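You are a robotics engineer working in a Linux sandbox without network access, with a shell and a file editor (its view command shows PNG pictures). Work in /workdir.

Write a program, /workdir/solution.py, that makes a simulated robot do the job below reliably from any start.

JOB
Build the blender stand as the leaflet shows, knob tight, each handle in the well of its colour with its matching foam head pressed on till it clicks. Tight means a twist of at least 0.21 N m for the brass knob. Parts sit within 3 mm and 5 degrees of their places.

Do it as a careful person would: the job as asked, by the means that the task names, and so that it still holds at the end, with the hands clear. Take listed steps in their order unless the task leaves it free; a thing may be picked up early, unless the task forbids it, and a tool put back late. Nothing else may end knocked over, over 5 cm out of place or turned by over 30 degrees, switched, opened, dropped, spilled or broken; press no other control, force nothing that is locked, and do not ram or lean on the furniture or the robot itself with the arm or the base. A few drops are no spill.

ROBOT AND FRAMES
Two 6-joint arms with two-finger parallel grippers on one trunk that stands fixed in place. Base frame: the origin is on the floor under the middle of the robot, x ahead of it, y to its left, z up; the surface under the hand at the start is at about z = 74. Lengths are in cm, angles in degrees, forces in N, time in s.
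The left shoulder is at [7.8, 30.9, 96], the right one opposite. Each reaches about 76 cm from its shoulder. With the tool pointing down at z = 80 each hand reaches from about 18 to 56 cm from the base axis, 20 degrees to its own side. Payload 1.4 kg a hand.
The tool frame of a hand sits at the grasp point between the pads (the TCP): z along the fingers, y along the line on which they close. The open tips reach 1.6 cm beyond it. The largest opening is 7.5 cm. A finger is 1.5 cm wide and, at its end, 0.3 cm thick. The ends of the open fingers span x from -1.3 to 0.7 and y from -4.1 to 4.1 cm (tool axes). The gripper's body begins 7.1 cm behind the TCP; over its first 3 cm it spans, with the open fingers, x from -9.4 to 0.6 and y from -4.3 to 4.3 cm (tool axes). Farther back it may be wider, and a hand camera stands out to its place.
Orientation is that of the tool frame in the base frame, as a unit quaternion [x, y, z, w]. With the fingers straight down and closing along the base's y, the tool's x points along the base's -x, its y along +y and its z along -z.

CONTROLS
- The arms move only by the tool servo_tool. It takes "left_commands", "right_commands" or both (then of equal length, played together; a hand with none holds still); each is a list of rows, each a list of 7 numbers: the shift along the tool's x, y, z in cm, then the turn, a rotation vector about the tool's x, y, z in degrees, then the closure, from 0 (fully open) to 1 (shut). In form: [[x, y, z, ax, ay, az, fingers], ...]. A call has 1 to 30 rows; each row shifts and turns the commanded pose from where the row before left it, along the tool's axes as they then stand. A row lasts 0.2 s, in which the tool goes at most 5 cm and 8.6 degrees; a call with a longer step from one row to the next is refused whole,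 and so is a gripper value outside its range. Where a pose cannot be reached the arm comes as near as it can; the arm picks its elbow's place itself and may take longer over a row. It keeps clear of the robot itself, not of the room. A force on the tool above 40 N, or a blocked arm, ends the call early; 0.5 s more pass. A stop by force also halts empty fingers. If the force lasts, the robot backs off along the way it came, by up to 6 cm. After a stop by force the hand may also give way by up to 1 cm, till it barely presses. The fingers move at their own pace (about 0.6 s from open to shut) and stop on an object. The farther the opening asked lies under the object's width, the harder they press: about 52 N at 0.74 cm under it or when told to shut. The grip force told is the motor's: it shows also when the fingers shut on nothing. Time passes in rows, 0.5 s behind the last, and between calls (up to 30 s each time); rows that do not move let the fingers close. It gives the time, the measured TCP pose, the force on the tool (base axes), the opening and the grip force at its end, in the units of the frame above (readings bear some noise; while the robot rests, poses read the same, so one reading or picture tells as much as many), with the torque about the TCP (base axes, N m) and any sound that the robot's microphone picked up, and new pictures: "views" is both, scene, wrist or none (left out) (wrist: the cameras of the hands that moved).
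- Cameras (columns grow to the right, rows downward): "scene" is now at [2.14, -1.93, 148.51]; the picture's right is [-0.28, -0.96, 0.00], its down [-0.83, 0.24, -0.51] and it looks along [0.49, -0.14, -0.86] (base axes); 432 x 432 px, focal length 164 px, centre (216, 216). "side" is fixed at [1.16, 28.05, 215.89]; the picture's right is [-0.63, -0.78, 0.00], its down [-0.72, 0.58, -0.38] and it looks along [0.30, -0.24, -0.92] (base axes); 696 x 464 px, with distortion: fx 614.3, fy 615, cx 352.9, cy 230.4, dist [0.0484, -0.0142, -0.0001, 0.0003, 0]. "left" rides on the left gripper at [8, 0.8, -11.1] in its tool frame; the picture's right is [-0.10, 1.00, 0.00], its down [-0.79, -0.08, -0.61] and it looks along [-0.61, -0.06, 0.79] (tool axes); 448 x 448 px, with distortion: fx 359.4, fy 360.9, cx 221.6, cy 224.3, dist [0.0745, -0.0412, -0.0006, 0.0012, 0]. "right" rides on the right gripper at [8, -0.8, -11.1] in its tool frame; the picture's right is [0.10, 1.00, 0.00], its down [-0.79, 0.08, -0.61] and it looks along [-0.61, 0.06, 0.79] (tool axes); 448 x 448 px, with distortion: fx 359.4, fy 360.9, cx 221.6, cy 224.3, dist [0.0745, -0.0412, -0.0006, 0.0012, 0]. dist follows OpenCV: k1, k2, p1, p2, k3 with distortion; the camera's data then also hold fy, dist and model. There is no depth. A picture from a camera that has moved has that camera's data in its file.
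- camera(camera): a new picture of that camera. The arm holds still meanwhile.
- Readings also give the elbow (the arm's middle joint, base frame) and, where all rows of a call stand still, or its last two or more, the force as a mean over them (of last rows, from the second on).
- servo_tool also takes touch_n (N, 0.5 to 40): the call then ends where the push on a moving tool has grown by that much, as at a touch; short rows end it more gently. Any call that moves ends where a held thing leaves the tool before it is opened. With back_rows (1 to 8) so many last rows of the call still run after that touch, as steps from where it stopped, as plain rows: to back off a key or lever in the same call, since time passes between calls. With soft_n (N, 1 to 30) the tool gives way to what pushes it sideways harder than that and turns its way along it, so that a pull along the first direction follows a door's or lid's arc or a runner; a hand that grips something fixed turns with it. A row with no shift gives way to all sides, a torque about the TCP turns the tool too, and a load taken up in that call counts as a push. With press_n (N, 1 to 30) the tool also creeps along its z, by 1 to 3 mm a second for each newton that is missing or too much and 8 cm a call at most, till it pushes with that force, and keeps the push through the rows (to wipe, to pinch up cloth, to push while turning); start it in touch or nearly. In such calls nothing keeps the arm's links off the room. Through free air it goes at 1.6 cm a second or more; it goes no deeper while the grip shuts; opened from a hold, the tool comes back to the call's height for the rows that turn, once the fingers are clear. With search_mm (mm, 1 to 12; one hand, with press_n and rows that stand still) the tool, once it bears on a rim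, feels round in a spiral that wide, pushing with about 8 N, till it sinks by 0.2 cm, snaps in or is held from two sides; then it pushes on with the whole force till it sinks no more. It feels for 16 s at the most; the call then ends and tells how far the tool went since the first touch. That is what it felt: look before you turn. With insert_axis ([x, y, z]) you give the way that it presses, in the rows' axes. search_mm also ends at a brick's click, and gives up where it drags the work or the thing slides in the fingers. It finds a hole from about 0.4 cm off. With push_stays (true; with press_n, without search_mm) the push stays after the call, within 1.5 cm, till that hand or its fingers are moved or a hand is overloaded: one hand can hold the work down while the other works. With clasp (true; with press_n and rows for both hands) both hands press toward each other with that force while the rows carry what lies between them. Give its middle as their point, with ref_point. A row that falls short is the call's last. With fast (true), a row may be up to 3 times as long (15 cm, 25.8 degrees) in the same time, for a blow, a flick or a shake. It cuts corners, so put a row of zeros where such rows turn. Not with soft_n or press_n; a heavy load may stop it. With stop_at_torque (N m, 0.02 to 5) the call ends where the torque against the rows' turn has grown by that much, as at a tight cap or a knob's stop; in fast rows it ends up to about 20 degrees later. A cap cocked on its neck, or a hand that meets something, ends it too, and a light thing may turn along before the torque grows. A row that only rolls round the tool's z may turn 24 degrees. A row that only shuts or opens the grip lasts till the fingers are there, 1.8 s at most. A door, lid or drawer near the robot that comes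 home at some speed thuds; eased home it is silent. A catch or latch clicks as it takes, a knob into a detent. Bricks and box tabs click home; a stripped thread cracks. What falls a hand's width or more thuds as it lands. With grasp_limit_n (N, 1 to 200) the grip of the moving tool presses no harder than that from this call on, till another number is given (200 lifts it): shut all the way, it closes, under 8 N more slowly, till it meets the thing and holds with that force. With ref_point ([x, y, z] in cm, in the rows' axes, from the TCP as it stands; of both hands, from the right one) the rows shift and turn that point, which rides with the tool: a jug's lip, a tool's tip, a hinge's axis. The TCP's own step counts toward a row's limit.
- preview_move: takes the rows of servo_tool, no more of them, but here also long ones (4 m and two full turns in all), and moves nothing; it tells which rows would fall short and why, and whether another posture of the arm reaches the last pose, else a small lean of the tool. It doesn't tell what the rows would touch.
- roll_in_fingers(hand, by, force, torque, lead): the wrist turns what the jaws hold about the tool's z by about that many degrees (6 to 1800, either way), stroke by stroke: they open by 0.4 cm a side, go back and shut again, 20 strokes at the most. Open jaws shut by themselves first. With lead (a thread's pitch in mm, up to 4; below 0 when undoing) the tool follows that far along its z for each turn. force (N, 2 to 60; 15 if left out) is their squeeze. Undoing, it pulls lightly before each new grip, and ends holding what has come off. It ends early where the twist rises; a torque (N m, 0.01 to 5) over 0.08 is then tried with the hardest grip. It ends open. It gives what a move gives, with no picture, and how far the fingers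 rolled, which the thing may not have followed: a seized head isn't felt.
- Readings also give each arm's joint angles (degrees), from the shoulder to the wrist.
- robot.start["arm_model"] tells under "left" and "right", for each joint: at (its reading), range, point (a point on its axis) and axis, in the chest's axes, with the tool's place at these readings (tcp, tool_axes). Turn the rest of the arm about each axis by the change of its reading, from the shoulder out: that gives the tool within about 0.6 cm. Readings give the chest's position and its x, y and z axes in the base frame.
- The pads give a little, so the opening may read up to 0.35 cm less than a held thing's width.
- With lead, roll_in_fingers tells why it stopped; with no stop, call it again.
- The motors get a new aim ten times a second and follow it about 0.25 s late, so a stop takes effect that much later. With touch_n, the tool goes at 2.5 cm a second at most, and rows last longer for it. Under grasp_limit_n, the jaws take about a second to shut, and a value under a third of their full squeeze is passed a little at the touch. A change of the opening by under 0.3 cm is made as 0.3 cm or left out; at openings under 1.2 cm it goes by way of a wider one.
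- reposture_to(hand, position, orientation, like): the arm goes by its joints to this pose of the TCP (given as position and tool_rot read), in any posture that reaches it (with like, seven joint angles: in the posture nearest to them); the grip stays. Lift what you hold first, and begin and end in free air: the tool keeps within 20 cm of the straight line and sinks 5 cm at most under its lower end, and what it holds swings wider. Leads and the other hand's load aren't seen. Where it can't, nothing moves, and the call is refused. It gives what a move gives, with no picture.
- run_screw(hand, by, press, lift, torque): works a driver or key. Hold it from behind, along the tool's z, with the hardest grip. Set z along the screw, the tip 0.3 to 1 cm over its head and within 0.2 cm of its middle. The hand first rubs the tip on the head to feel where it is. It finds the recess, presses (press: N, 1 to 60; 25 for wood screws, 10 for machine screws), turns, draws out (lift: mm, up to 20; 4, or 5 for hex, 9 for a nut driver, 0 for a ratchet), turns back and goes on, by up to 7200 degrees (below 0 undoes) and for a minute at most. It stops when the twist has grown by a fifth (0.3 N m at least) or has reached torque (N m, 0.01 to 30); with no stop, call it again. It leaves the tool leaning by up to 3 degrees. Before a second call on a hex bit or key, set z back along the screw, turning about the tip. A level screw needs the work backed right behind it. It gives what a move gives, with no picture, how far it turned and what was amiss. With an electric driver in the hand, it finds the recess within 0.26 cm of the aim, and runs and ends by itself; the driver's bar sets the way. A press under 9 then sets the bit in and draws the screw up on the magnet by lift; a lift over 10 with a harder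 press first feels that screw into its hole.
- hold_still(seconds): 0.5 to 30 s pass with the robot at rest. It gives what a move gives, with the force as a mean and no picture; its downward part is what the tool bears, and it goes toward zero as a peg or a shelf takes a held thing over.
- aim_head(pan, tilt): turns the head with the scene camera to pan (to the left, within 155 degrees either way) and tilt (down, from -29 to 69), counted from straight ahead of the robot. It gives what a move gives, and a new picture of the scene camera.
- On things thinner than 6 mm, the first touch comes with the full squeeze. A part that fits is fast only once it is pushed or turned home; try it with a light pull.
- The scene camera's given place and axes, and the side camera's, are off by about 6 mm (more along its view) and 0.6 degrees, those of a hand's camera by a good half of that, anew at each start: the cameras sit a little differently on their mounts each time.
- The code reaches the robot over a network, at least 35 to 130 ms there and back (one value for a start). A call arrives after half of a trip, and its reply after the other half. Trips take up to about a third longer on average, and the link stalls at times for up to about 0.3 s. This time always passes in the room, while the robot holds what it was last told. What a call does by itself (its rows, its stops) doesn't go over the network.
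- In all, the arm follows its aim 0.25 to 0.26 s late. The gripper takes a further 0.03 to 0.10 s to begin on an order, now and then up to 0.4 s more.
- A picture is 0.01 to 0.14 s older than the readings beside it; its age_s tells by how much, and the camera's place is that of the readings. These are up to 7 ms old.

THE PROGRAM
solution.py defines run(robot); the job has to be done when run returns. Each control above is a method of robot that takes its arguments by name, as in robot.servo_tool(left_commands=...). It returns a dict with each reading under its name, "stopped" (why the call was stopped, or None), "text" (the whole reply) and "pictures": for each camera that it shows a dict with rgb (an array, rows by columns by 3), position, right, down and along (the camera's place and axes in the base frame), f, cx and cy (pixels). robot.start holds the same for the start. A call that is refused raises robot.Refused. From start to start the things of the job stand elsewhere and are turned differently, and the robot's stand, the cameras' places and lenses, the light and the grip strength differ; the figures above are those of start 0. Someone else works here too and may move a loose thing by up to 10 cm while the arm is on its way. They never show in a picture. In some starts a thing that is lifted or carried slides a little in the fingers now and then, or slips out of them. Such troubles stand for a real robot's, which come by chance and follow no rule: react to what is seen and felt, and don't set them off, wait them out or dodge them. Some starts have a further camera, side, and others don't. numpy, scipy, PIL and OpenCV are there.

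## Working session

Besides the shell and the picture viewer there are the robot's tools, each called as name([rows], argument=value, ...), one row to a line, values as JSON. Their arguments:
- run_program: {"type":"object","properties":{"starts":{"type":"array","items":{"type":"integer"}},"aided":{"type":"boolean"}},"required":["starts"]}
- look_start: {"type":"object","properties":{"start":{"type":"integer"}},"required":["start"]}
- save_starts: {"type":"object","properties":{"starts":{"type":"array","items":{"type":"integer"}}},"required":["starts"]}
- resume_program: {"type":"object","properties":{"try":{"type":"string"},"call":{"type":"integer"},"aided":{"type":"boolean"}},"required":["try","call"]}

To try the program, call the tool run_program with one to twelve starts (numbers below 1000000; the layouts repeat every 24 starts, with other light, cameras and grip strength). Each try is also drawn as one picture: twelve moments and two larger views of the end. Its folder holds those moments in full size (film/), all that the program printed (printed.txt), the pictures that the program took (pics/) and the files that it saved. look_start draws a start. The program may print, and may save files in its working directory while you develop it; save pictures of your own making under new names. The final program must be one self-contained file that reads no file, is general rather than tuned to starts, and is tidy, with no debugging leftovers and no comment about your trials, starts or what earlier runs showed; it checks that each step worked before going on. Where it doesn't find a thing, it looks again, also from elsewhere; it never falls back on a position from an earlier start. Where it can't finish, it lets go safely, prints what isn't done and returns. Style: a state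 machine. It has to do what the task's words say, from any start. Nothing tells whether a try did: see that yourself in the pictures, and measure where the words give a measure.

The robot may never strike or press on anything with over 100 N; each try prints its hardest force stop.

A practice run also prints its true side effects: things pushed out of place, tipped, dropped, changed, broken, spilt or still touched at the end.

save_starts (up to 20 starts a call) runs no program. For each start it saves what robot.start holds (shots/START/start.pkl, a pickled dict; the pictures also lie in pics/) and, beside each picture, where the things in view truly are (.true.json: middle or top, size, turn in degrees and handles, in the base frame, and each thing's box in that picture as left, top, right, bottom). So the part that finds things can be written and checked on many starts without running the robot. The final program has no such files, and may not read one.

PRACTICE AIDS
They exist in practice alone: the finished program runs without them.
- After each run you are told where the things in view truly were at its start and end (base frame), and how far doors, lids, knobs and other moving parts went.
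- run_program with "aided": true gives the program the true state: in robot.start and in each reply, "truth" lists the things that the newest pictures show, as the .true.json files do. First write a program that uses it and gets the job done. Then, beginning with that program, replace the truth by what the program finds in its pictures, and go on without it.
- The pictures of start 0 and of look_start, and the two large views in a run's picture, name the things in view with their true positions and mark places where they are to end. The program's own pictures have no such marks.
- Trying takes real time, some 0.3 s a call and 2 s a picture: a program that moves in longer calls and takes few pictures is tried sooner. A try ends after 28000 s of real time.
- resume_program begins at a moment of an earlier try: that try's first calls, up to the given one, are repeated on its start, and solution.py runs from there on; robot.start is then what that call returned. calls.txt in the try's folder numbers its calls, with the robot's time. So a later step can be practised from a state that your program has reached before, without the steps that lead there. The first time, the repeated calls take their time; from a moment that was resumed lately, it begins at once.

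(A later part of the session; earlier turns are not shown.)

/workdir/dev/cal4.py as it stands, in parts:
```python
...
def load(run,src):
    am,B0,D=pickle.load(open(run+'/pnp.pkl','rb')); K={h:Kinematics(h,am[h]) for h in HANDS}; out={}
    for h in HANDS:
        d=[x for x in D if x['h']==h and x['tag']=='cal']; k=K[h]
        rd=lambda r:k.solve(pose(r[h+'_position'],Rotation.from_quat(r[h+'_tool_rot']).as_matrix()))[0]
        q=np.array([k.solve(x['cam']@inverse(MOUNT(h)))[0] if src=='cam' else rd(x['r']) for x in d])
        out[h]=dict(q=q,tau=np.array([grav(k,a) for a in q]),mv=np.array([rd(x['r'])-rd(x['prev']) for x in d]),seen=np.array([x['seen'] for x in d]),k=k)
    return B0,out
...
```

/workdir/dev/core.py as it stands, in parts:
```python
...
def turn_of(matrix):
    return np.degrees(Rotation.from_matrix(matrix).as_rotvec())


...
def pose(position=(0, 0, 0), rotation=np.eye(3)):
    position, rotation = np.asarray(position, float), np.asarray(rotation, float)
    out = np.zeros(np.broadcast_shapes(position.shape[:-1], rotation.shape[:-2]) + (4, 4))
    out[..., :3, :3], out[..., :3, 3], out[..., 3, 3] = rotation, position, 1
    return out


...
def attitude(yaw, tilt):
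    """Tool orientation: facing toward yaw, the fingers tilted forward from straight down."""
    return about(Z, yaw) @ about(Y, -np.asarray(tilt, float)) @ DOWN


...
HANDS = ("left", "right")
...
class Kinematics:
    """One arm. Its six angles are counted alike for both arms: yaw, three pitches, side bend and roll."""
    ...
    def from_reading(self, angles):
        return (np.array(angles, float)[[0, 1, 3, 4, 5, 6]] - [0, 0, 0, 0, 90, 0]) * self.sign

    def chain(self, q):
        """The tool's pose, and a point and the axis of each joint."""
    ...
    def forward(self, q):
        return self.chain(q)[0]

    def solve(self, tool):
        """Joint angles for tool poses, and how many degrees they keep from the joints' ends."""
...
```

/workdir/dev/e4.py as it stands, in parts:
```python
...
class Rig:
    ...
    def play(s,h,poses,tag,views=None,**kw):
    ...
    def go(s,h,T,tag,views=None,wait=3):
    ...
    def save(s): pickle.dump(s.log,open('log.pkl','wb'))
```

View /workdir/v/a.png

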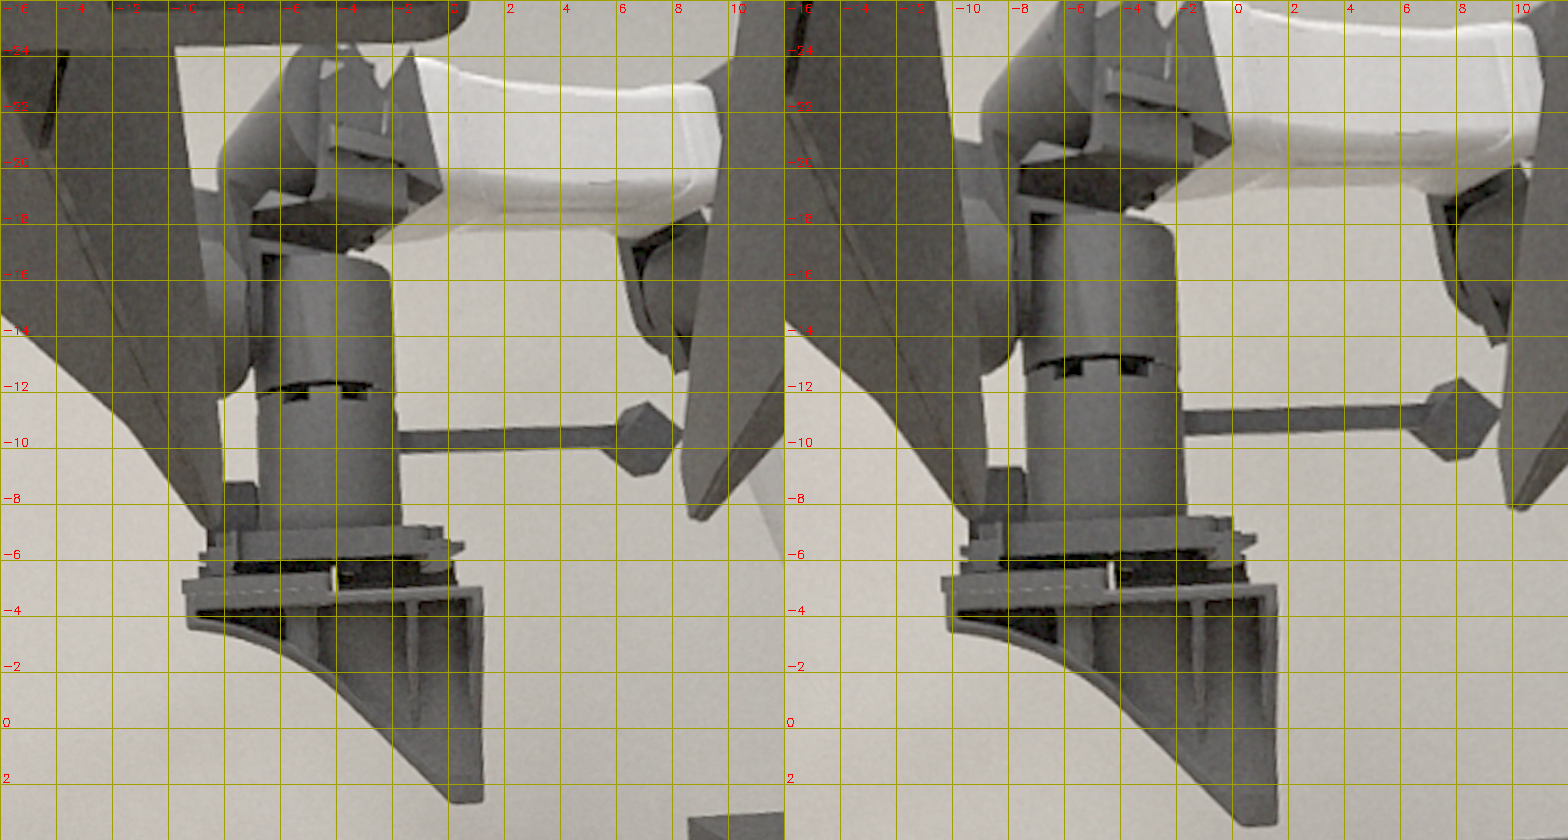

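View /workdir/v/b.png

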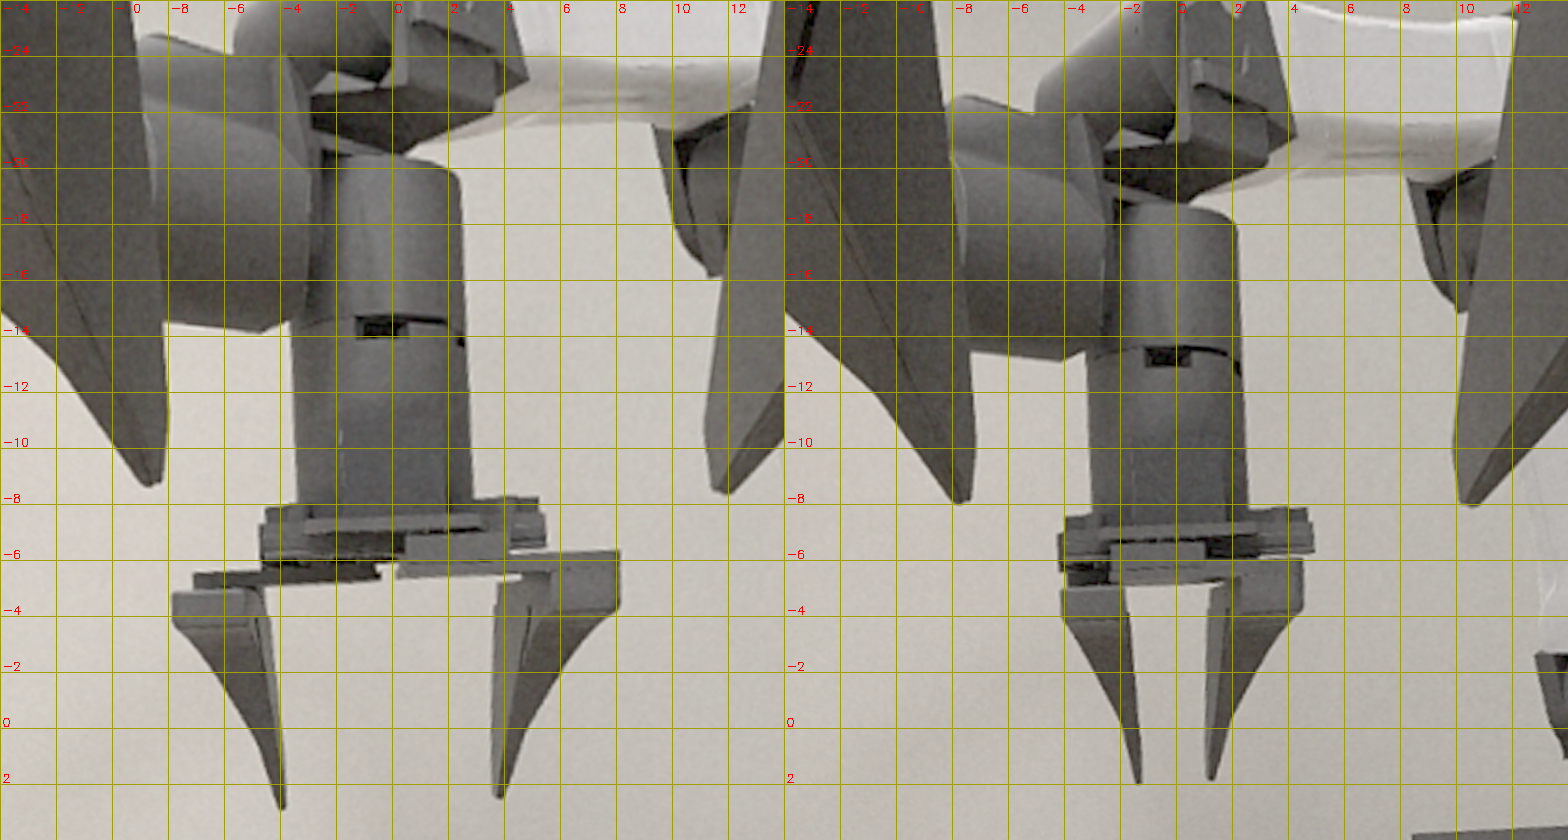

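```bash
cd /workdir
cat > dev/t.py <<'E'
import sys,pickle; sys.path.insert(0,'dev'); sys.path.insert(0,'.')
from core import *
np.set_printoptions(precision=2,suppress=True,linewidth=170)
def rd(r,h): return pose(r[h+'_position'],Rotation.from_quat(r[h+'_tool_rot']).as_matrix())
for run in ('006_start8','006_start13','006_start22'):
    L=pickle.load(open('runs/%s/log.pkl'%run,'rb')); K={h:Kinematics(h,L[0][1]['arm_model'][h]) for h in HANDS}
    print(K['left'].limits)
    for h in HANDS:
        A=[];B=[];S=[];prev=None
        for t,r in L:
            if r.get('hand')!=h: continue
            q=K[h].solve(rd(r,h))[0]; c=K[h].solve(r['cmd'])[0]; T,P,Ax=K[h].chain(q)
            F=np.array(r[h+'_wrist_force']);M=np.array(r[h+'_ft_torque'])
            tau=(np.cross(Ax,(T[:3,3]-P)/100)@F+Ax@M)
            if prev is not None and t=='cal': A.append(c-q);B.append(tau);S.append(q-prev)
            prev=q
        A=np.array(A);B=np.array(B);S=np.array(S)
        for j in range(6):
            p=np.polyfit(np.radians(A[:,j]),B[:,j],1)
            up=A[S[:,j]>2,j];dn=A[S[:,j]<-2,j]
            print(run,h,j,'k %.1f b %.2f res %.3f'%(p[0],p[1],(np.polyval(p,np.radians(A[:,j]))-B[:,j]).std()),'up %.2f+-%.2f down %.2f+-%.2f'%(up.mean(),up.std(),dn.mean(),dn.std()))
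print(L[5][1]['text'])
E
python3 dev/t.py
```

```text
[[-173.  -88.    2.  -88.  -88. -118.]
 [ 148.  118.  175.   88.   88.  118.]]
006_start8 left 0 k -44.9 b 0.15 res 0.693 up 0.18+-0.11 down 0.11+-0.12
006_start8 left 1 k 84.6 b 0.46 res 0.801 up 0.17+-0.34 down -0.39+-0.10
006_start8 left 2 k -55.7 b 0.76 res 2.272 up 0.17+-0.39 down 0.10+-0.64
006_start8 left 3 k 153.9 b 0.93 res 1.272 up 0.35+-0.36 down -0.51+-0.34
006_start8 left 4 k -0.8 b -0.03 res 0.221 up 0.65+-0.17 down -0.58+-0.16
006_start8 left 5 k -17.3 b 0.02 res 0.184 up 0.48+-0.14 down -0.55+-0.13
006_start8 right 0 k -1.9 b 0.10 res 0.691 up 0.04+-0.11 down 0.08+-0.11
006_start8 right 1 k 84.6 b -0.19 res 0.733 up 0.61+-0.29 down 0.01+-0.18
006_start8 right 2 k -107.4 b -0.21 res 2.234 up -0.17+-0.30 down -0.49+-0.54
006_start8 right 3 k 119.0 b 0.19 res 1.504 up 0.67+-0.39 down -0.56+-0.26
006_start8 right 4 k 1.0 b -0.02 res 0.183 up 0.47+-0.18 down -0.47+-0.13
006_start8 right 5 k -10.2 b 0.03 res 0.219 up 0.44+-0.14 down -0.60+-0.11
[[-173.  -88.    2.  -88.  -88. -118.]
 [ 148.  118.  175.   88.   88.  118.]]
006_start13 left 0 k -35.7 b 0.14 res 0.490 up 0.02+-0.13 down 0.00+-0.09
006_start13 left 1 k 36.5 b 0.34 res 1.125 up 0.10+-0.35 down -0.36+-0.27
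006_start13 left 2 k 18.3 b 0.14 res 2.529 up 0.06+-0.58 down 0.09+-0.69
006_start13 left 3 k 40.7 b 0.18 res 2.033 up 0.63+-0.45 down -0.71+-0.32
006_start13 left 4 k -5.0 b -0.05 res 0.176 up 0.52+-0.19 down -0.50+-0.15
006_start13 left 5 k -12.7 b 0.02 res 0.229 up 0.64+-0.21 down -0.55+-0.15
006_start13 right 0 k 11.0 b -0.05 res 0.412 up -0.04+-0.11 down -0.09+-0.15
006_start13 right 1 k 67.5 b -0.09 res 0.593 up 0.38+-0.30 down -0.09+-0.17
006_start13 right 2 k -118.3 b -0.93 res 1.780 up -0.19+-0.30 down -0.51+-0.54
006_start13 right 3 k 77.4 b -0.15 res 1.302 up 0.58+-0.28 down -0.32+-0.30
006_start13 right 4 k -2.9 b -0.01 res 0.125 up 0.42+-0.13 down -0.53+-0.21
006_start13 right 5 k -4.5 b 0.02 res 0.152 up 0.39+-0.20 down -0.65+-0.21
[[-173.  -88.    2.  -88.  -88. -118.]
 [ 148.  118.  175.   88.   88.  118.]]
006_start22 left 0 k -33.3 b 0.06 res 0.621 up 0.05+-0.12 down 0.00+-0.12
006_start22 left 1 k 55.9 b 0.13 res 1.133 up 0.51+-0.39 down -0.20+-0.27
006_start22 left 2 k -92.5 b -0.31 res 2.049 up -0.11+-0.56 down -0.67+-0.71
006_start22 left 3 k 82.3 b 0.00 res 1.546 up 0.97+-0.37 down -0.54+-0.35
006_start22 left 4 k -0.7 b -0.05 res 0.199 up 0.66+-0.16 down -0.51+-0.17
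006_start22 left 5 k -10.9 b 0.06 res 0.145 up 0.56+-0.14 down -0.54+-0.12
006_start22 right 0 k 42.5 b -0.23 res 0.408 up 0.01+-0.19 down 0.09+-0.09
006_start22 right 1 k 56.8 b 0.38 res 0.840 up 0.16+-0.30 down -0.32+-0.21
006_start22 right 2 k -47.2 b 0.12 res 2.035 up 0.04+-0.43 down -0.04+-0.61
006_start22 right 3 k 67.1 b 0.27 res 1.528 up 0.36+-0.41 down -0.60+-0.30
006_start22 right 4 k -6.6 b 0.06 res 0.141 up 0.40+-0.20 down -0.47+-0.15
006_start22 right 5 k -0.5 b -0.08 res 0.208 up 0.47+-0.17 down -0.37+-0.19
t: 19.0
left_position: [43.18, -7.13, 91.1]
left_tool_rot: [0.04, 0.901, -0.209, 0.377]
left_wrist_force: [0.6, -1.3, -0.2]
left_ft_torque: [-0.02, 0.01, 0.03]
left_finger_gap: 7.49
left_gripper_force: 0.0
left_joint angles: [45.7, 25.3, 0.0, 103.1, 1.4, 101.0, 35.5]
left_elbow: [15.28, 20.51, 119.89]
right_position: [24.16, -45.13, 103.15]
right_tool_rot: [0.261, 0.961, -0.025, 0.082]
right_wrist_force: [2.0, -1.4, 0.5]
right_ft_torque: [-0.07, -0.03, -0.03]
right_finger_gap: 7.49
right_gripper_force: 0.0
right_joint angles: [-39.1, -6.1, 0.0, 97.7, 78.6, 88.8, -8.5]
right_elbow: [5.41, -29.49, 122.2]
left joints allow a turn about the tool's z of: [150.0, -80.0]
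chest position: [0.0, 0.01, 95.99]
chest axes: [[1.0, 0.0, 0.0], [0.0, 1.0, 0.0], [0.0, 0.0, 1.0]]
head pan, tilt: [0.0, 55.0]
```

```bash
cd /workdir; cat > dev/e6.py <<'E'
def run(robot):
    b=Rig(robot); rng=np.random.default_rng(2)
    try:
        h='left'; k=b.K[h]
        b.go(h,pose([52,12,92],attitude(-10,30)),'go')
        q=k.solve(b.cmd[h])[0]
        for s,n in((1,12),(-1,20),(1,20)):
            for i in range(n):
                q=q+s*np.array([.07,.12,.15,.2,.2,.2]); b.play(h,[k.forward(q)]*2,'stair')
        for i in range(4): b.play(h,[k.forward(q)]*5,'wait')
        h='right'; k=b.K[h]; b.g[h]=1
        for tilt,p in((0,[40,-46,0]),(40,[55,-48,0])):
            T=lambda z:pose(np.add(p,z*Z),attitude(-20,tilt))
            b.go(h,T(90),'go'); b.go(h,T(78),'go')
            for z in np.arange(77.5,69,-.4):
                r=b.play(h,[T(z)]*3,'press')
                if r['stopped'] or r[h+'_wrist_force'][2]>30: break
            b.go(h,T(80),'go'); b.go(h,T(77),'go')
            ax=list(map(float,T(0)[:3,:3].T@-Z))
            for f in (8,20):
                r=b.play(h,[b.cmd[h]]*10,'pressn',press_n=f,insert_axis=ax); print(r['text'][:1500] if f==20 else r['stopped'])
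                b.play(h,[b.cmd[h]]*3,'after')
            b.go(h,T(90),'go')
    finally:
        b.save()
E
cat dev/core.py dev/e4.py dev/e6.py > solution.py
```

```text
(no output)
```

run_program(starts=[0])

```text
start 0: the program ran to its end; ended at 121 s after 89 calls; force stops 0; side effects: none; picture: runs/007_start0/film.png
truly, at the start (base frame, cm): thick spacer middle [58.0, 12.4, 76.5], turned -167.0 degrees; holed disc middle [53.6, -33.3, 76.0], turned -173.0 degrees; slim sleeve middle [62.0, 22.0, 75.1], turned 93.0 degrees; red blender handle middle [44.9, 9.5, 79.0], turned -31.0 degrees; orange blender handle middle [46.1, 16.8, 79.0], turned 43.0 degrees; yellow blender handle middle [33.4, 6.9, 79.0], turned -60.0 degrees; green blender handle middle [47.5, -20.9, 79.0], turned -90.0 degrees; teal blender handle middle [37.1, 24.4, 79.0], turned -38.0 degrees; blue blender handle middle [46.3, 5.0, 79.0], turned 1.0 degrees; purple blender handle middle [27.2, 16.8, 79.0], turned 7.0 degrees; pink blender handle middle [54.8, 21.2, 79.0], turned 71.0 degrees; brass knob middle [53.0, 8.0, 75.8], turned -90.0 degrees; red foam head middle [33.3, -14.9, 75.9], turned 134.0 degrees; orange foam head middle [25.4, -32.4, 75.9], turned 82.0 degrees; yellow foam head middle [24.1, 11.0, 75.6], turned 77.0 degrees; green foam head middle [52.0, -20.6, 75.9], turned -126.0 degrees
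truly, at the end (base frame, cm): thick spacer middle [58.0, 12.4, 76.5], turned -167.0 degrees; holed disc middle [53.6, -33.3, 76.0], turned -173.0 degrees; slim sleeve middle [62.0, 22.0, 75.1], turned 93.0 degrees; red blender handle middle [44.9, 9.5, 79.0], turned -31.0 degrees; orange blender handle middle [46.1, 16.8, 79.0], turned 43.0 degrees; yellow blender handle middle [33.4, 6.9, 79.0], turned -60.0 degrees; green blender handle middle [47.5, -20.9, 79.0], turned -90.0 degrees; teal blender handle middle [37.1, 24.4, 79.0], turned -38.0 degrees; blue blender handle middle [46.3, 5.0, 79.0], turned 1.0 degrees; purple blender handle middle [27.2, 16.8, 79.0], turned 7.0 degrees; pink blender handle middle [54.8, 21.2, 79.0], turned 71.0 degrees; brass knob middle [53.0, 8.0, 75.8], turned -90.0 degrees; red foam head middle [33.3, -14.9, 75.9], turned 134.0 degrees; orange foam head middle [25.4, -32.4, 75.9], turned 82.0 degrees; yellow foam head middle [24.1, 11.0, 75.6], turned 77.0 degrees; green foam head middle [52.0, -20.6, 75.9], turned -126.0 degrees
None
t: 95.2
left_position: [50.38, 12.89, 89.56]
left_tool_rot: [0.103, 0.972, -0.02, 0.21]
left_wrist_force: [-1.2, -0.8, -0.2]
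left_mean force: [-1.22, 0.02, -0.06]
left_ft_torque: [-0.01, -0.05, 0.05]
left_finger_gap: 7.51
left_gripper_force: 0.1
left_joint angles: [21.7, 34.5, 0.0, 79.5, 42.0, 94.2, 8.7]
left_elbow: [21.69, 23.71, 117.8]
right_position: [39.91, -46.16, 75.39]
right_tool_rot: [0.176, 0.984, -0.002, -0.006]
right_wrist_force: [-0.5, -0.2, 21.1]
right_mean force: [-0.2, 0.19, 20.65]
right_ft_torque: [0.01, -0.04, -0.06]
right_finger_gap: 0.0
right_gripper_force: 36.8
right_joint angles: [-24.8, 47.6, 0.0, 91.0, 41.9, 90.4, -4.5]
right_elbow: [25.49, -39.0, 113.8]
right joints allow a turn about the tool's z of: [120.0, -110.0]
chest position: [-0.03, 0.03, 95.99]
chest axes: [[1.0, 0.0, 0.0003], [0.0, 1.0, -0.0003], [-0.0003, 0.0003, 1.0]]
head pan, tilt: [-16.0, 59.5]
None
t: 117.2
left_position: [50.36, 12.89, 89.53]
left_tool_rot: [0.103, 0.972, -0.02, 0.209]
left_wrist_force: [-0.2, -0.1, -0.7]
left_mean force: [-0.46, 0.08, -0.08]
left_ft_torque: [0.02, -0.09, 0.09]
left_finger_gap: 7.51
left_gripper_force: 0.0
left_joint angles: [21.7, 34.5, 0.0, 79.5, 42.0, 94.2, 8.7]
left_elbow: [21.81, 23.69, 117.78]
right_position: [54.68, -48.29, 75.16]
right_tool_rot: [0.161, 0.929, -0.063, 0.329]
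right_wrist_force: [-14.7, 5.3, 26.3]
right_mean force: [-13.01, 4.58, 21.92]
right_ft_torque: [0.1, 0.15, 0.06]
right_finger_gap: 0.0
right_gripper_force: 36.4
right_joint angles: [-20.5, 48.1, 0.0, 98.1, -5.4, 90.1, -0.9]
right_elbow: [26.29, -37.61, 113.61]
right joints allow a turn about the tool's z of: [120.0, -120.0]
chest position: [-0.06, 0.05, 96.01]
chest axes: [[1.0, 0.0, 0.0008], [0.0, 1.0, -0.0005], [-0.0008, 0.0005, 1.0]]
head pan, tilt: [-16.0, 59.5]
```

```bash
cd /workdir; cat > dev/t.py <<'E'
import sys,pickle; sys.path.insert(0,'dev'); sys.path.insert(0,'.')
from core import *
np.set_printoptions(precision=2,suppress=True,linewidth=170)
def rd(r,h): return pose(r[h+'_position'],Rotation.from_quat(r[h+'_tool_rot']).as_matrix())
L=pickle.load(open('runs/007_start0/log.pkl','rb')); K={h:Kinematics(h,L[0][1]['arm_model'][h]) for h in HANDS}
q0=None
for t,r in L[1:]:
    h=r['hand']; q=K[h].solve(rd(r,h))[0]; c=K[h].solve(r['cmd'])[0]
    if q0 is None: q0=c
    if h=='left': print(t[:2],c-q0,q-q0,c-q)
    else: print(t,'%.2f'%r['cmd'][2,3],np.array(r[h+'_position']),c-q,np.array(r.get(h+'_mean force',r[h+'_wrist_force'])),r['stopped'])
E
python3 dev/t.py
```

```text
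go [0. 0. 0. 0. 0. 0.] [-0.08  0.01 -0.48  1.1   0.41  0.21] [ 0.08 -0.01  0.48 -1.1  -0.41 -0.21]
st [0.07 0.12 0.15 0.2  0.2  0.2 ] [ 0.1   0.28 -0.45  0.99  0.53  0.23] [-0.03 -0.16  0.6  -0.79 -0.33 -0.03]
st [0.14 0.24 0.3  0.4  0.4  0.4 ] [0.15 0.19 0.14 0.8  0.4  0.29] [-0.01  0.05  0.16 -0.4  -0.    0.11]
st [0.21 0.36 0.45 0.6  0.6  0.6 ] [0.28 0.37 0.39 0.95 0.51 0.35] [-0.07 -0.01  0.06 -0.35  0.09  0.25]
st [0.28 0.48 0.6  0.8  0.8  0.8 ] [0.3  0.35 0.58 0.78 0.52 0.37] [-0.02  0.13  0.02  0.02  0.28  0.43]
st [0.35 0.6  0.75 1.   1.   1.  ] [0.28 0.57 0.55 0.95 0.55 0.56] [0.07 0.03 0.2  0.05 0.45 0.44]
st [0.42 0.72 0.9  1.2  1.2  1.2 ] [0.36 0.53 0.95 0.78 0.78 0.67] [ 0.06  0.19 -0.05  0.42  0.42  0.53]
st [0.49 0.84 1.05 1.4  1.4  1.4 ] [0.4  0.63 1.06 0.95 0.78 0.68] [ 0.09  0.21 -0.01  0.45  0.62  0.72]
st [0.56 0.96 1.2  1.6  1.6  1.6 ] [0.43 0.56 1.57 0.93 1.02 1.11] [ 0.13  0.4  -0.37  0.67  0.58  0.49]
st [0.63 1.08 1.35 1.8  1.8  1.8 ] [0.64 0.75 1.66 1.14 1.45 1.07] [-0.01  0.33 -0.31  0.66  0.35  0.73]
st [0.7 1.2 1.5 2.  2.  2. ] [0.68 0.91 1.79 1.33 1.61 1.63] [ 0.02  0.29 -0.29  0.67  0.39  0.37]
st [0.77 1.32 1.65 2.2  2.2  2.2 ] [0.64 1.13 1.71 1.57 1.54 1.45] [ 0.13  0.19 -0.06  0.63  0.66  0.75]
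st [0.84 1.44 1.8  2.4  2.4  2.4 ] [0.77 1.45 1.57 2.16 1.9  1.93] [ 0.07 -0.01  0.23  0.24  0.5   0.47]
st [0.77 1.32 1.65 2.2  2.2  2.2 ] [0.72 1.42 1.71 2.16 1.93 1.98] [ 0.05 -0.1  -0.06  0.04  0.27  0.22]
st [0.7 1.2 1.5 2.  2.  2. ] [0.61 1.4  1.68 2.15 1.73 1.81] [ 0.09 -0.2  -0.18 -0.15  0.27  0.19]
st [0.63 1.08 1.35 1.8  1.8  1.8 ] [0.61 1.21 1.68 1.95 1.77 1.94] [ 0.02 -0.13 -0.33 -0.15  0.03 -0.14]
st [0.56 0.96 1.2  1.6  1.6  1.6 ] [0.57 1.34 1.13 2.16 1.67 1.81] [-0.01 -0.38  0.07 -0.56 -0.07 -0.21]
st [0.49 0.84 1.05 1.4  1.4  1.4 ] [0.51 1.31 0.79 2.15 1.67 1.78] [-0.02 -0.47  0.26 -0.75 -0.27 -0.38]
st [0.42 0.72 0.9  1.2  1.2  1.2 ] [0.45 0.87 1.24 1.41 1.71 1.87] [-0.03 -0.15 -0.34 -0.21 -0.51 -0.67]
st [0.35 0.6  0.75 1.   1.   1.  ] [0.41 1.01 0.46 1.61 1.44 1.34] [-0.06 -0.41  0.29 -0.61 -0.44 -0.34]
st [0.28 0.48 0.6  0.8  0.8  0.8 ] [0.43 0.92 0.51 1.5  1.55 1.46] [-0.15 -0.44  0.09 -0.7  -0.75 -0.66]
st [0.21 0.36 0.45 0.6  0.6  0.6 ] [0.38 0.83 0.32 1.37 1.17 0.94] [-0.17 -0.47  0.13 -0.77 -0.57 -0.34]
st [0.14 0.24 0.3  0.4  0.4  0.4 ] [0.18 0.67 0.3  1.06 0.74 0.99] [-0.04 -0.43  0.   -0.66 -0.34 -0.59]
st [0.07 0.12 0.15 0.2  0.2  0.2 ] [0.17 0.64 0.03 0.91 0.53 0.72] [-0.1  -0.52  0.12 -0.71 -0.33 -0.52]
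st [-0.  0.  0.  0. -0. -0.] [ 0.06  0.51 -0.06  0.62  0.57  0.64] [-0.06 -0.51  0.06 -0.62 -0.57 -0.64]
st [-0.07 -0.12 -0.15 -0.2  -0.2  -0.2 ] [-0.01  0.37 -0.25  0.57  0.2   0.22] [-0.06 -0.49  0.1  -0.77 -0.4  -0.42]
st [-0.14 -0.24 -0.3  -0.4  -0.4  -0.4 ] [ 0.02  0.17 -0.31  0.07  0.24  0.29] [-0.16 -0.41  0.01 -0.47 -0.64 -0.69]
st [-0.21 -0.36 -0.45 -0.6  -0.6  -0.6 ] [-0.08 -0.04 -0.44 -0.11 -0.19 -0.13] [-0.13 -0.32 -0.01 -0.49 -0.41 -0.47]
st [-0.28 -0.48 -0.6  -0.8  -0.8  -0.8 ] [-0.19 -0.27 -0.25 -0.66 -0.29 -0.16] [-0.09 -0.21 -0.35 -0.14 -0.51 -0.64]
st [-0.35 -0.6  -0.75 -1.   -1.   -1.  ] [-0.24 -0.15 -1.15 -0.45 -0.49 -0.59] [-0.11 -0.45  0.4  -0.55 -0.51 -0.41]
st [-0.42 -0.72 -0.9  -1.2  -1.2  -1.2 ] [-0.26 -0.23 -0.96 -0.57 -0.5  -0.6 ] [-0.16 -0.49  0.06 -0.63 -0.7  -0.6 ]
st [-0.49 -0.84 -1.05 -1.4  -1.4  -1.4 ] [-0.38 -0.3  -1.14 -0.71 -0.92 -1.04] [-0.11 -0.54  0.09 -0.69 -0.48 -0.36]
st [-0.56 -0.96 -1.2  -1.6  -1.6  -1.6 ] [-0.37 -0.43 -1.38 -0.73 -0.88 -0.89] [-0.19 -0.53  0.18 -0.87 -0.72 -0.71]
st [-0.49 -0.84 -1.05 -1.4  -1.4  -1.4 ] [-0.45 -0.62 -0.89 -1.16 -0.95 -0.93] [-0.04 -0.22 -0.16 -0.24 -0.45 -0.47]
st [-0.42 -0.72 -0.9  -1.2  -1.2  -1.2 ] [-0.35 -0.55 -1.18 -1.19 -0.89 -0.95] [-0.07 -0.17  0.28 -0.01 -0.31 -0.25]
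st [-0.35 -0.6  -0.75 -1.   -1.   -1.  ] [-0.2  -0.69 -0.37 -1.39 -0.79 -0.87] [-0.15  0.09 -0.38  0.39 -0.21 -0.13]
st [-0.28 -0.48 -0.6  -0.8  -0.8  -0.8 ] [-0.24 -0.5  -0.71 -1.09 -0.91 -1.  ] [-0.04  0.02  0.11  0.29  0.11  0.2 ]
st [-0.21 -0.36 -0.45 -0.6  -0.6  -0.6 ] [-0.08 -0.46 -0.6  -1.05 -0.63 -0.83] [-0.13  0.1   0.15  0.45  0.03  0.23]
st [-0.14 -0.24 -0.3  -0.4  -0.4  -0.4 ] [-0.06 -0.39 -0.16 -1.08 -0.6  -0.85] [-0.08  0.15 -0.14  0.68  0.2   0.45]
st [-0.07 -0.12 -0.15 -0.2  -0.2  -0.2 ] [-0.06 -0.43  0.2  -1.12 -0.64 -0.87] [-0.01  0.31 -0.35  0.92  0.44  0.67]
st [-0.  0.  0.  0. -0. -0.] [-0.04 -0.08  0.04 -0.51 -0.4  -0.51] [ 0.04  0.08 -0.04  0.51  0.4   0.51]
st [0.07 0.12 0.15 0.2  0.2  0.2 ] [-0.04  0.13 -0.19 -0.25 -0.33 -0.54] [ 0.11 -0.01  0.34  0.45  0.53  0.74]
st [0.14 0.24 0.3  0.4  0.4  0.4 ] [ 0.1   0.21  0.14 -0.14  0.12 -0.09] [0.04 0.03 0.16 0.54 0.28 0.49]
st [0.21 0.36 0.45 0.6  0.6  0.6 ] [ 0.11  0.58 -0.08  0.57  0.13 -0.15] [ 0.1  -0.22  0.53  0.03  0.47  0.75]
st [0.28 0.48 0.6  0.8  0.8  0.8 ] [0.15 0.53 0.26 0.58 0.35 0.29] [ 0.13 -0.05  0.34  0.22  0.45  0.51]
st [0.35 0.6  0.75 1.   1.   1.  ] [0.3  0.51 0.78 0.53 0.54 0.35] [ 0.05  0.09 -0.03  0.47  0.46  0.65]
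st [0.42 0.72 0.9  1.2  1.2  1.2 ] [0.37 0.51 0.98 0.6  0.89 0.8 ] [ 0.05  0.21 -0.08  0.6   0.31  0.4 ]
st [0.49 0.84 1.05 1.4  1.4  1.4 ] [0.39 0.52 1.33 0.73 0.91 0.78] [ 0.1   0.32 -0.28  0.67  0.49  0.62]
st [0.56 0.96 1.2  1.6  1.6  1.6 ] [0.44 0.69 1.33 0.9  1.13 1.21] [ 0.12  0.27 -0.13  0.7   0.47  0.39]
st [0.63 1.08 1.35 1.8  1.8  1.8 ] [0.61 0.88 1.44 1.02 1.4  1.17] [ 0.02  0.2  -0.09  0.78  0.4   0.63]
st [0.7 1.2 1.5 2.  2.  2. ] [0.66 1.29 1.12 1.83 1.66 1.59] [ 0.04 -0.09  0.38  0.17  0.34  0.41]
st [0.77 1.32 1.65 2.2  2.2  2.2 ] [0.65 1.25 1.44 1.72 1.57 1.57] [0.12 0.07 0.21 0.48 0.63 0.63]
st [0.84 1.44 1.8  2.4  2.4  2.4 ] [0.74 1.57 1.32 2.29 1.91 2.01] [ 0.1  -0.13  0.48  0.11  0.49  0.39]
wa [0.84 1.44 1.8  2.4  2.4  2.4 ] [0.75 1.54 1.4  2.23 1.92 2.02] [ 0.09 -0.1   0.4   0.17  0.48  0.38]
wa [0.84 1.44 1.8  2.4  2.4  2.4 ] [0.75 1.55 1.42 2.21 1.92 2.02] [ 0.09 -0.11  0.38  0.19  0.48  0.38]
wa [0.84 1.44 1.8  2.4  2.4  2.4 ] [0.77 1.64 1.27 2.38 1.96 2.03] [ 0.07 -0.2   0.53  0.02  0.44  0.37]
wa [0.84 1.44 1.8  2.4  2.4  2.4 ] [0.77 1.63 1.32 2.35 1.95 2.03] [ 0.07 -0.19  0.48  0.05  0.45  0.37]
go 90.00 [ 39.76 -46.11  90.11] [ 0.15  0.56 -0.63  0.18 -0.44 -0.36] [-6.85  3.24 -0.84] None
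go 78.00 [ 39.87 -46.1   78.18] [ 0.13  0.3  -0.09 -0.26 -0.25 -0.15] [-1.51  0.68  1.97] None
press 77.50 [ 39.95 -46.15  77.67] [ 0.11  0.24  0.03 -0.17 -0.33 -0.17] [-1.7   0.47  2.42] None
press 77.10 [ 39.98 -46.15  77.35] [ 0.04  0.21  0.27 -0.48 -0.47 -0.24] [-0.37 -0.05  2.58] None
press 76.70 [ 40.01 -46.19  76.95] [ 0.13  0.21  0.3  -0.42 -0.33 -0.15] [-0.3   0.07  2.72] None
press 76.30 [ 39.98 -46.16  76.51] [ 0.11  0.24  0.13 -0.28 -0.33 -0.17] [-0.27 -0.06  2.25] None
press 75.90 [ 40.   -46.17  76.11] [ 0.11  0.2   0.2  -0.32 -0.33 -0.17] [-0.34  0.15  2.54] None
press 75.50 [ 40.02 -46.12  75.72] [ 0.01  0.13  0.35 -0.5  -0.36 -0.16] [-0.73 -0.37  2.71] None
press 75.10 [ 39.95 -46.12  75.56] [ 0.11  0.53  0.24 -0.82 -0.25 -0.17] [-1.17  0.14  7.91] None
press 74.70 [ 39.94 -46.12  75.47] [ 0.08  0.76  0.6  -1.63 -0.31 -0.07] [-3.1   0.76 15.  ] None
press 74.30 [ 39.89 -46.12  75.4 ] [ 0.11  1.19  0.67 -2.24 -0.34 -0.18] [ 3.   -1.57 20.8 ] None
press 73.90 [ 39.72 -46.07  75.25] [ 0.15  1.54  0.61 -2.89 -0.31 -0.13] [ 0.7  -0.59 26.34] None
press 73.50 [ 39.61 -45.98  75.06] [ 0.08  1.58  0.98 -3.89 -0.35 -0.09] [ 2.29 -1.1  29.83] None
go 80.00 [ 39.87 -46.1   79.75] [ 0.11 -0.37 -0.05  0.14 -0.31 -0.18] [ 0.73 -0.2  -3.09] None
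go 77.00 [ 40.01 -46.21  77.17] [ 0.14 -0.01  0.46 -0.48 -0.36 -0.14] [0.05 0.03 2.38] None
pressn 77.00 [ 39.94 -46.18  75.52] [ 0.16 -2.11 -0.08  1.92 -0.31 -0.12] [-0.91  0.43  7.55] None
after 77.00 [ 39.94 -46.18  75.52] [ 0.16 -2.11 -0.08  1.92 -0.31 -0.12] [ 1.35 -0.58 10.71] None
pressn 77.00 [ 39.91 -46.16  75.39] [ 0.12 -2.5   0.24  1.65 -0.4  -0.16] [-0.2   0.19 20.65] None
after 77.00 [ 39.91 -46.16  75.39] [ 0.12 -2.5   0.24  1.65 -0.4  -0.16] [-0.8   0.08 21.69] None
go 90.00 [ 39.94 -46.11  87.06] [ 0.05 -1.5  -4.42  5.78 -0.39 -0.24] [ 1.11 -0.52 -2.66] None
go 90.00 [ 54.82 -48.31  87.05] [ 0.24 -2.57 -2.55  4.27 -0.28  0.66] [ 6.82 -2.89 -0.8 ] None
go 78.00 [ 54.5  -48.2   75.42] [ 0.28 -3.58  0.56  1.17 -0.19  0.72] [-3.77  0.33 10.06] None
press 77.50 [ 54.43 -48.18  75.26] [ 0.27 -3.05  0.62  0.44 -0.24  0.64] [-10.38   2.77  20.23] None
press 77.10 [ 54.42 -48.19  75.16] [ 0.28 -2.67  0.82 -0.25 -0.25  0.65] [-14.92   4.54  28.28] None
press 76.70 [ 54.33 -48.16  74.87] [ 0.27 -2.46  0.88 -0.77 -0.29  0.67] [-17.78   5.98  33.63] None
go 80.00 [ 55.07 -48.43  77.16] [ 0.29 -4.09 -0.4   4.63 -0.21  0.63] [ 4.99 -2.33 -3.54] None
go 77.00 [ 54.69 -48.31  75.16] [ 0.3  -2.62  0.28  1.46 -0.24  0.72] [-15.38   5.05  25.05] None
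pressn 77.00 [ 54.72 -48.31  75.44] [ 0.3  -2.21  0.21  1.27 -0.23  0.69] [-5.01  1.3  11.3 ] None
after 77.00 [ 54.73 -48.31  75.45] [ 0.29 -2.21  0.24  1.24 -0.23  0.69] [-3.41  0.83  9.4 ] None
pressn 77.00 [ 54.68 -48.29  75.16] [ 0.28 -2.6   0.22  1.49 -0.25  0.71] [-13.01   4.58  21.92] None
after 77.00 [ 54.7  -48.3   75.15] [ 0.29 -2.65  0.3   1.47 -0.25  0.71] [-19.53   6.84  27.36] None
go 90.00 [ 55.   -48.43  86.91] [ 0.33 -2.54 -3.45  6.12 -0.19  0.65] [ 0.41  0.02 -3.07] None
```

```bash
cd /workdir; cat > dev/t.py <<'E'
import sys,pickle; sys.path.insert(0,'dev'); sys.path.insert(0,'.')
from core import *
np.set_printoptions(precision=2,suppress=True,linewidth=170)
def rd(r,h): return pose(r[h+'_position'],Rotation.from_quat(r[h+'_tool_rot']).as_matrix())
L=pickle.load(open('runs/007_start0/log.pkl','rb')); K={h:Kinematics(h,L[0][1]['arm_model'][h]) for h in HANDS}
T0=None
for t,r in L[1:]:
    h=r['hand']; T=rd(r,h); C=r['cmd']
    if T0 is None: T0=C
    if h=='left': print(t[:2],r['t'],C[:3,3]-T0[:3,3],T[:3,3]-C[:3,3],turn_of(T[:3,:3]@C[:3,:3].T),K[h].from_reading(r['left_joint angles'])-K[h].solve(T)[0],np.array(r['left_wrist_force']))
E
python3 dev/t.py
```

```text
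go 4.6 [0. 0. 0.] [-0.27 -0.07  0.11] [ 0.01  0.7  -0.46] [-0.02  0.02  0.07 -0.01  0.    0.06] [-7.3  4.1 -1.5]
st 5.7 [-0.14  0.08 -0.22] [-0.08 -0.04  0.1 ] [-0.11  0.44 -0.15] [-0.   -0.05 -0.07 -0.   -0.11  0.04] [-6.7  2.3  0.1]
st 6.8 [-0.29  0.15 -0.43] [-0.07  0.04  0.08] [0.02 0.18 0.11] [ 0.05  0.05 -0.06  0.09  0.01 -0.02] [ 2.9 -2.9  2.6]
st 7.8 [-0.43  0.23 -0.64] [-0.08  0.11 -0.02] [0.07 0.27 0.34] [ 0.02 -0.13  0.19 -0.17  0.01 -0.08] [-6.4  0.6 -0.8]
st 8.8 [-0.58  0.31 -0.85] [0.06 0.05 0.12] [-0.03 -0.21  0.53] [ 0.   -0.01  0.    0.01 -0.    0.  ] [-7.7  1.9 -1. ]
st 9.9 [-0.72  0.39 -1.06] [ 0.13 -0.01  0.15] [ 0.06 -0.38  0.53] [ 0.02 -0.03  0.14 -0.16  0.07  0.01] [-8.7  3.  -0.9]
st 10.9 [-0.87  0.47 -1.27] [ 0.17 -0.04  0.18] [-0.1  -0.61  0.6 ] [ 0.04  0.1  -0.16  0.21 -0.06 -0.  ] [-7.2  2.4 -0.5]
st 12.0 [-1.02  0.54 -1.48] [ 0.21 -0.03  0.23] [-0.05 -0.75  0.82] [ 0.   -0.09  0.02  0.03 -0.07 -0.01] [ 0.2 -0.8  1.7]
st 13.1 [-1.17  0.62 -1.68] [ 0.14 -0.03  0.2 ] [ 0.01 -0.8   0.57] [-0.03 -0.02  0.01  0.06 -0.01  0.06] [ 2.9 -1.6  2.7]
st 14.1 [-1.32  0.7  -1.88] [ 0.17 -0.01  0.17] [-0.27 -0.68  0.82] [-0.04 -0.01  0.02  0.04  0.06  0.1 ] [-7.6  3.2 -2.6]
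st 15.2 [-1.47  0.78 -2.08] [0.18 0.   0.15] [-0.08 -0.72  0.49] [ 0.02 -0.07 -0.   -0.04  0.01 -0.06] [-7.7  3.1 -1.7]
st 16.2 [-1.63  0.85 -2.28] [ 0.25 -0.07  0.19] [-0.04 -0.86  0.82] [ 0.07 -0.09  0.07 -0.08  0.07  0.12] [-4.2  0.5  0.5]
st 17.2 [-1.78  0.93 -2.48] [ 0.22 -0.03  0.14] [ 0.06 -0.56  0.56] [-0.07 -0.02  0.01  0.03 -0.09  0.04] [-5.7  1.7  0.1]
st 18.3 [-1.63  0.85 -2.28] [-0.01  0.03 -0.11] [0.18 0.04 0.26] [-0.02  0.01 -0.03  0.03 -0.12 -0.01] [ 2.8 -0.6  0.8]
st 19.3 [-1.47  0.78 -2.08] [-0.16  0.05 -0.27] [0.34 0.41 0.2 ] [-0.01  0.04  0.01 -0.06  0.08  0.06] [-3.4  2.3 -2.2]
st 20.4 [-1.32  0.7  -1.88] [-0.22  0.09 -0.3 ] [ 0.31  0.55 -0.13] [-0.01  0.12 -0.19  0.14 -0.06 -0.07] [ 6.7 -3.3  0.6]
st 21.4 [-1.17  0.62 -1.68] [-0.22  0.09 -0.33] [ 0.35  0.81 -0.21] [ 0.04 -0.    0.05 -0.07  0.04  0.06] [-1.5  0.4 -3.1]
st 22.5 [-1.02  0.54 -1.48] [-0.23  0.06 -0.32] [ 0.3   0.95 -0.44] [-0.01 -0.07  0.09 -0.06  0.05  0.09] [ 7.2 -2.3 -0.1]
st 23.5 [-0.87  0.47 -1.27] [-0.28  0.03 -0.34] [ 0.14  0.76 -0.8 ] [ 0.05  0.07 -0.16  0.18  0.01 -0.  ] [ 3.1 -0.4 -1. ]
st 24.6 [-0.72  0.39 -1.06] [-0.16  0.01 -0.25] [ 0.06  0.79 -0.44] [-0.01  0.03  0.03 -0.02  0.07  0.03] [-2.6  1.8 -2.8]
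st 25.7 [-0.58  0.31 -0.85] [-0.28  0.07 -0.41] [ 0.07  1.17 -0.78] [-0.03  0.01 -0.03 -0.01 -0.04 -0.09] [ 2.1 -0.1 -2.3]
st 26.7 [-0.43  0.23 -0.64] [-0.27  0.12 -0.42] [ 0.11  1.19 -0.39] [ 0.02  0.    0.06 -0.08  0.04  0.03] [-0.5  0.4 -2.9]
st 27.8 [-0.29  0.15 -0.43] [-0.29  0.1  -0.44] [ 0.41  1.07 -0.65] [ 0.03 -0.03 -0.01 -0.07 -0.03 -0.02] [-0.7  0.2 -2.9]
st 28.8 [-0.14  0.08 -0.22] [-0.25  0.13 -0.45] [ 0.4   1.09 -0.51] [ 0.03  0.    0.05 -0.02 -0.02 -0.05] [ 4.4 -1.3 -0.6]
st 29.9 [ 0. -0. -0.] [-0.27  0.04 -0.48] [ 0.25  1.12 -0.77] [-0.06 -0.08  0.05 -0.03 -0.06  0.03] [-0.5 -0.1 -2.5]
st 30.9 [ 0.14 -0.08  0.22] [-0.29  0.09 -0.46] [ 0.32  1.17 -0.49] [ 0.01 -0.03  0.04 -0.08  0.01  0.05] [ 0.3  1.  -2.4]
st 32.0 [ 0.28 -0.15  0.44] [-0.2   0.08 -0.41] [ 0.17  0.95 -0.76] [-0.01  0.07 -0.1   0.12 -0.02 -0.02] [-1.1  1.4 -2.6]
st 33.0 [ 0.42 -0.23  0.66] [-0.2   0.11 -0.35] [ 0.23  0.85 -0.49] [-0.01 -0.02  0.03 -0.01  0.   -0.1 ] [ 6.7 -2.5 -0.8]
st 34.1 [ 0.56 -0.31  0.88] [-0.23  0.07 -0.41] [ 0.2   0.76 -0.72] [-0.    0.01 -0.07  0.04  0.01 -0.07] [ 6.5 -1.6  0.1]
st 35.1 [ 0.69 -0.39  1.1 ] [-0.07  0.01 -0.23] [ 0.05  0.68 -0.51] [-0.05 -0.02  0.14 -0.16  0.01 -0.05] [-0.3  1.  -1.7]
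st 36.2 [ 0.83 -0.46  1.33] [-0.25  0.08 -0.49] [ 0.18  1.16 -0.71] [-0.03 -0.03  0.14 -0.15 -0.08 -0.03] [ 0.6  0.  -2. ]
st 37.2 [ 0.96 -0.54  1.56] [-0.25  0.09 -0.52] [ 0.26  1.17 -0.45] [ 0.08  0.04 -0.08 -0.    0.04  0.11] [ 1.1  0.4 -3.7]
st 38.2 [ 1.09 -0.61  1.79] [-0.27  0.12 -0.5 ] [ 0.3   1.3  -0.79] [-0.03 -0.13  0.16 -0.08 -0.01 -0.04] [ 0.2  0.9 -3.3]
st 39.3 [ 0.96 -0.54  1.56] [-0.19  0.02 -0.33] [ 0.15  0.68 -0.59] [ 0.05 -0.04  0.17 -0.05  0.07 -0.  ] [ 9.  -2.9  0.7]
st 40.4 [ 0.83 -0.46  1.33] [ 0.09 -0.05  0.02] [-0.15 -0.01 -0.31] [ 0.05 -0.01  0.06 -0.03  0.    0.02] [-6.4  2.4 -2.6]
st 41.4 [ 0.69 -0.39  1.1 ] [ 0.02  0.08 -0.09] [-0.13 -0.03 -0.07] [ 0.01  0.02 -0.14  0.17 -0.1  -0.06] [ 3.9 -2.5  0.9]
st 42.5 [ 0.56 -0.31  0.88] [ 0.17 -0.01  0.13] [-0.18 -0.41  0.27] [ 0.04 -0.06  0.09 -0.02  0.03  0.07] [-7.2  2.9 -2.5]
st 43.5 [ 0.42 -0.23  0.66] [0.27 0.   0.24] [-0.36 -0.63  0.34] [-0.02 -0.   -0.02 -0.06 -0.06 -0.01] [-0.6  0.   1.1]
st 44.6 [ 0.28 -0.15  0.44] [0.24 0.   0.14] [-0.34 -0.65  0.57] [-0.04  0.02 -0.06  0.07 -0.09  0.02] [-7.2  0.9 -0.6]
st 45.6 [ 0.14 -0.08  0.22] [ 0.25 -0.01  0.19] [-0.33 -0.9   0.81] [-0.04  0.06 -0.12  0.11  0.05  0.04] [ 1.4 -1.2  1.8]
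st 46.7 [ 0. -0. -0.] [ 0.2  -0.04  0.12] [-0.14 -0.6   0.59] [ 0.05  0.01 -0.06  0.    0.11  0.08] [-7.7  3.3 -2. ]
st 47.7 [-0.14  0.08 -0.22] [ 0.32 -0.13  0.26] [-0.24 -0.83  0.8 ] [ 0.04 -0.1   0.17 -0.16  0.04  0.11] [-0.8  0.2  1.2]
st 48.8 [-0.29  0.15 -0.43] [ 0.29 -0.1   0.2 ] [-0.29 -0.74  0.52] [ 0.   -0.07  0.05  0.03 -0.01  0.06] [-3.4  0.6  1.5]
st 49.8 [-0.43  0.23 -0.64] [ 0.23 -0.1   0.13] [-0.1  -0.41  0.78] [-0.01 -0.04  0.06 -0.08 -0.01  0.12] [-6.8  2.6 -0.6]
st 50.9 [-0.58  0.31 -0.85] [ 0.23 -0.11  0.18] [-0.07 -0.57  0.53] [ 0.05  0.    0.02 -0.09  0.06 -0.02] [ 0.4 -2.2  3. ]
st 51.9 [-0.72  0.39 -1.06] [ 0.19 -0.04  0.12] [-0.12 -0.59  0.73] [ 0.01  0.03  0.   -0.04 -0.03  0.02] [ 2.3 -1.9  2. ]
st 53.0 [-0.87  0.47 -1.27] [ 0.22 -0.07  0.2 ] [-0.19 -0.74  0.45] [-0.07  0.02  0.   -0.01 -0.07 -0.03] [ 2.8 -1.   2.3]
st 54.0 [-1.02  0.54 -1.48] [ 0.17 -0.05  0.19] [-0.13 -0.77  0.68] [ 0.01  0.02 -0.05 -0.04 -0.1  -0.01] [-1.8  0.5  0.1]
st 55.1 [-1.17  0.62 -1.68] [ 0.24 -0.09  0.23] [-0.09 -0.9   0.43] [-0.04 -0.06  0.05 -0.11 -0.01 -0.04] [-5.2  1.3 -0.4]
st 56.1 [-1.32  0.7  -1.88] [ 0.3  -0.07  0.2 ] [-0.27 -0.91  0.71] [-0.01  0.06 -0.06 -0.03  0.11 -0.  ] [-3.5  1.2  1.2]
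st 57.2 [-1.47  0.78 -2.08] [ 0.24 -0.06  0.15] [-0.05 -0.5   0.48] [ 0.04 -0.05  0.16 -0.15  0.06 -0.02] [-5.2  1.8  0.1]
st 58.2 [-1.63  0.85 -2.28] [ 0.31 -0.08  0.22] [-0.01 -0.86  0.71] [ 0.05 -0.02  0.04 -0.03  0.14  0.09] [ 0.5 -0.3  1.3]
st 59.3 [-1.78  0.93 -2.48] [ 0.26 -0.07  0.17] [ 0.09 -0.56  0.45] [-0.04 -0.03  0.16 -0.1  -0.    0.06] [-1.1  1.1  0.7]
wa 60.9 [-1.78  0.93 -2.48] [ 0.25 -0.06  0.15] [ 0.09 -0.56  0.45] [-0.05 -0.01  0.08 -0.04 -0.    0.05] [-2.1  0.5  1.5]
wa 62.6 [-1.78  0.93 -2.48] [ 0.25 -0.06  0.14] [ 0.09 -0.56  0.45] [-0.05 -0.01  0.06 -0.02 -0.    0.05] [-2.4  0.4  0.5]
wa 64.2 [-1.78  0.93 -2.48] [ 0.25 -0.05  0.13] [ 0.1  -0.45  0.45] [-0.07 -0.11  0.22 -0.19 -0.04  0.04] [-2.3  0.2  0.9]
wa 65.9 [-1.78  0.93 -2.48] [ 0.24 -0.05  0.12] [ 0.1  -0.45  0.45] [-0.07 -0.09  0.17 -0.16 -0.04  0.04] [-2.4  1.1 -0.1]
```

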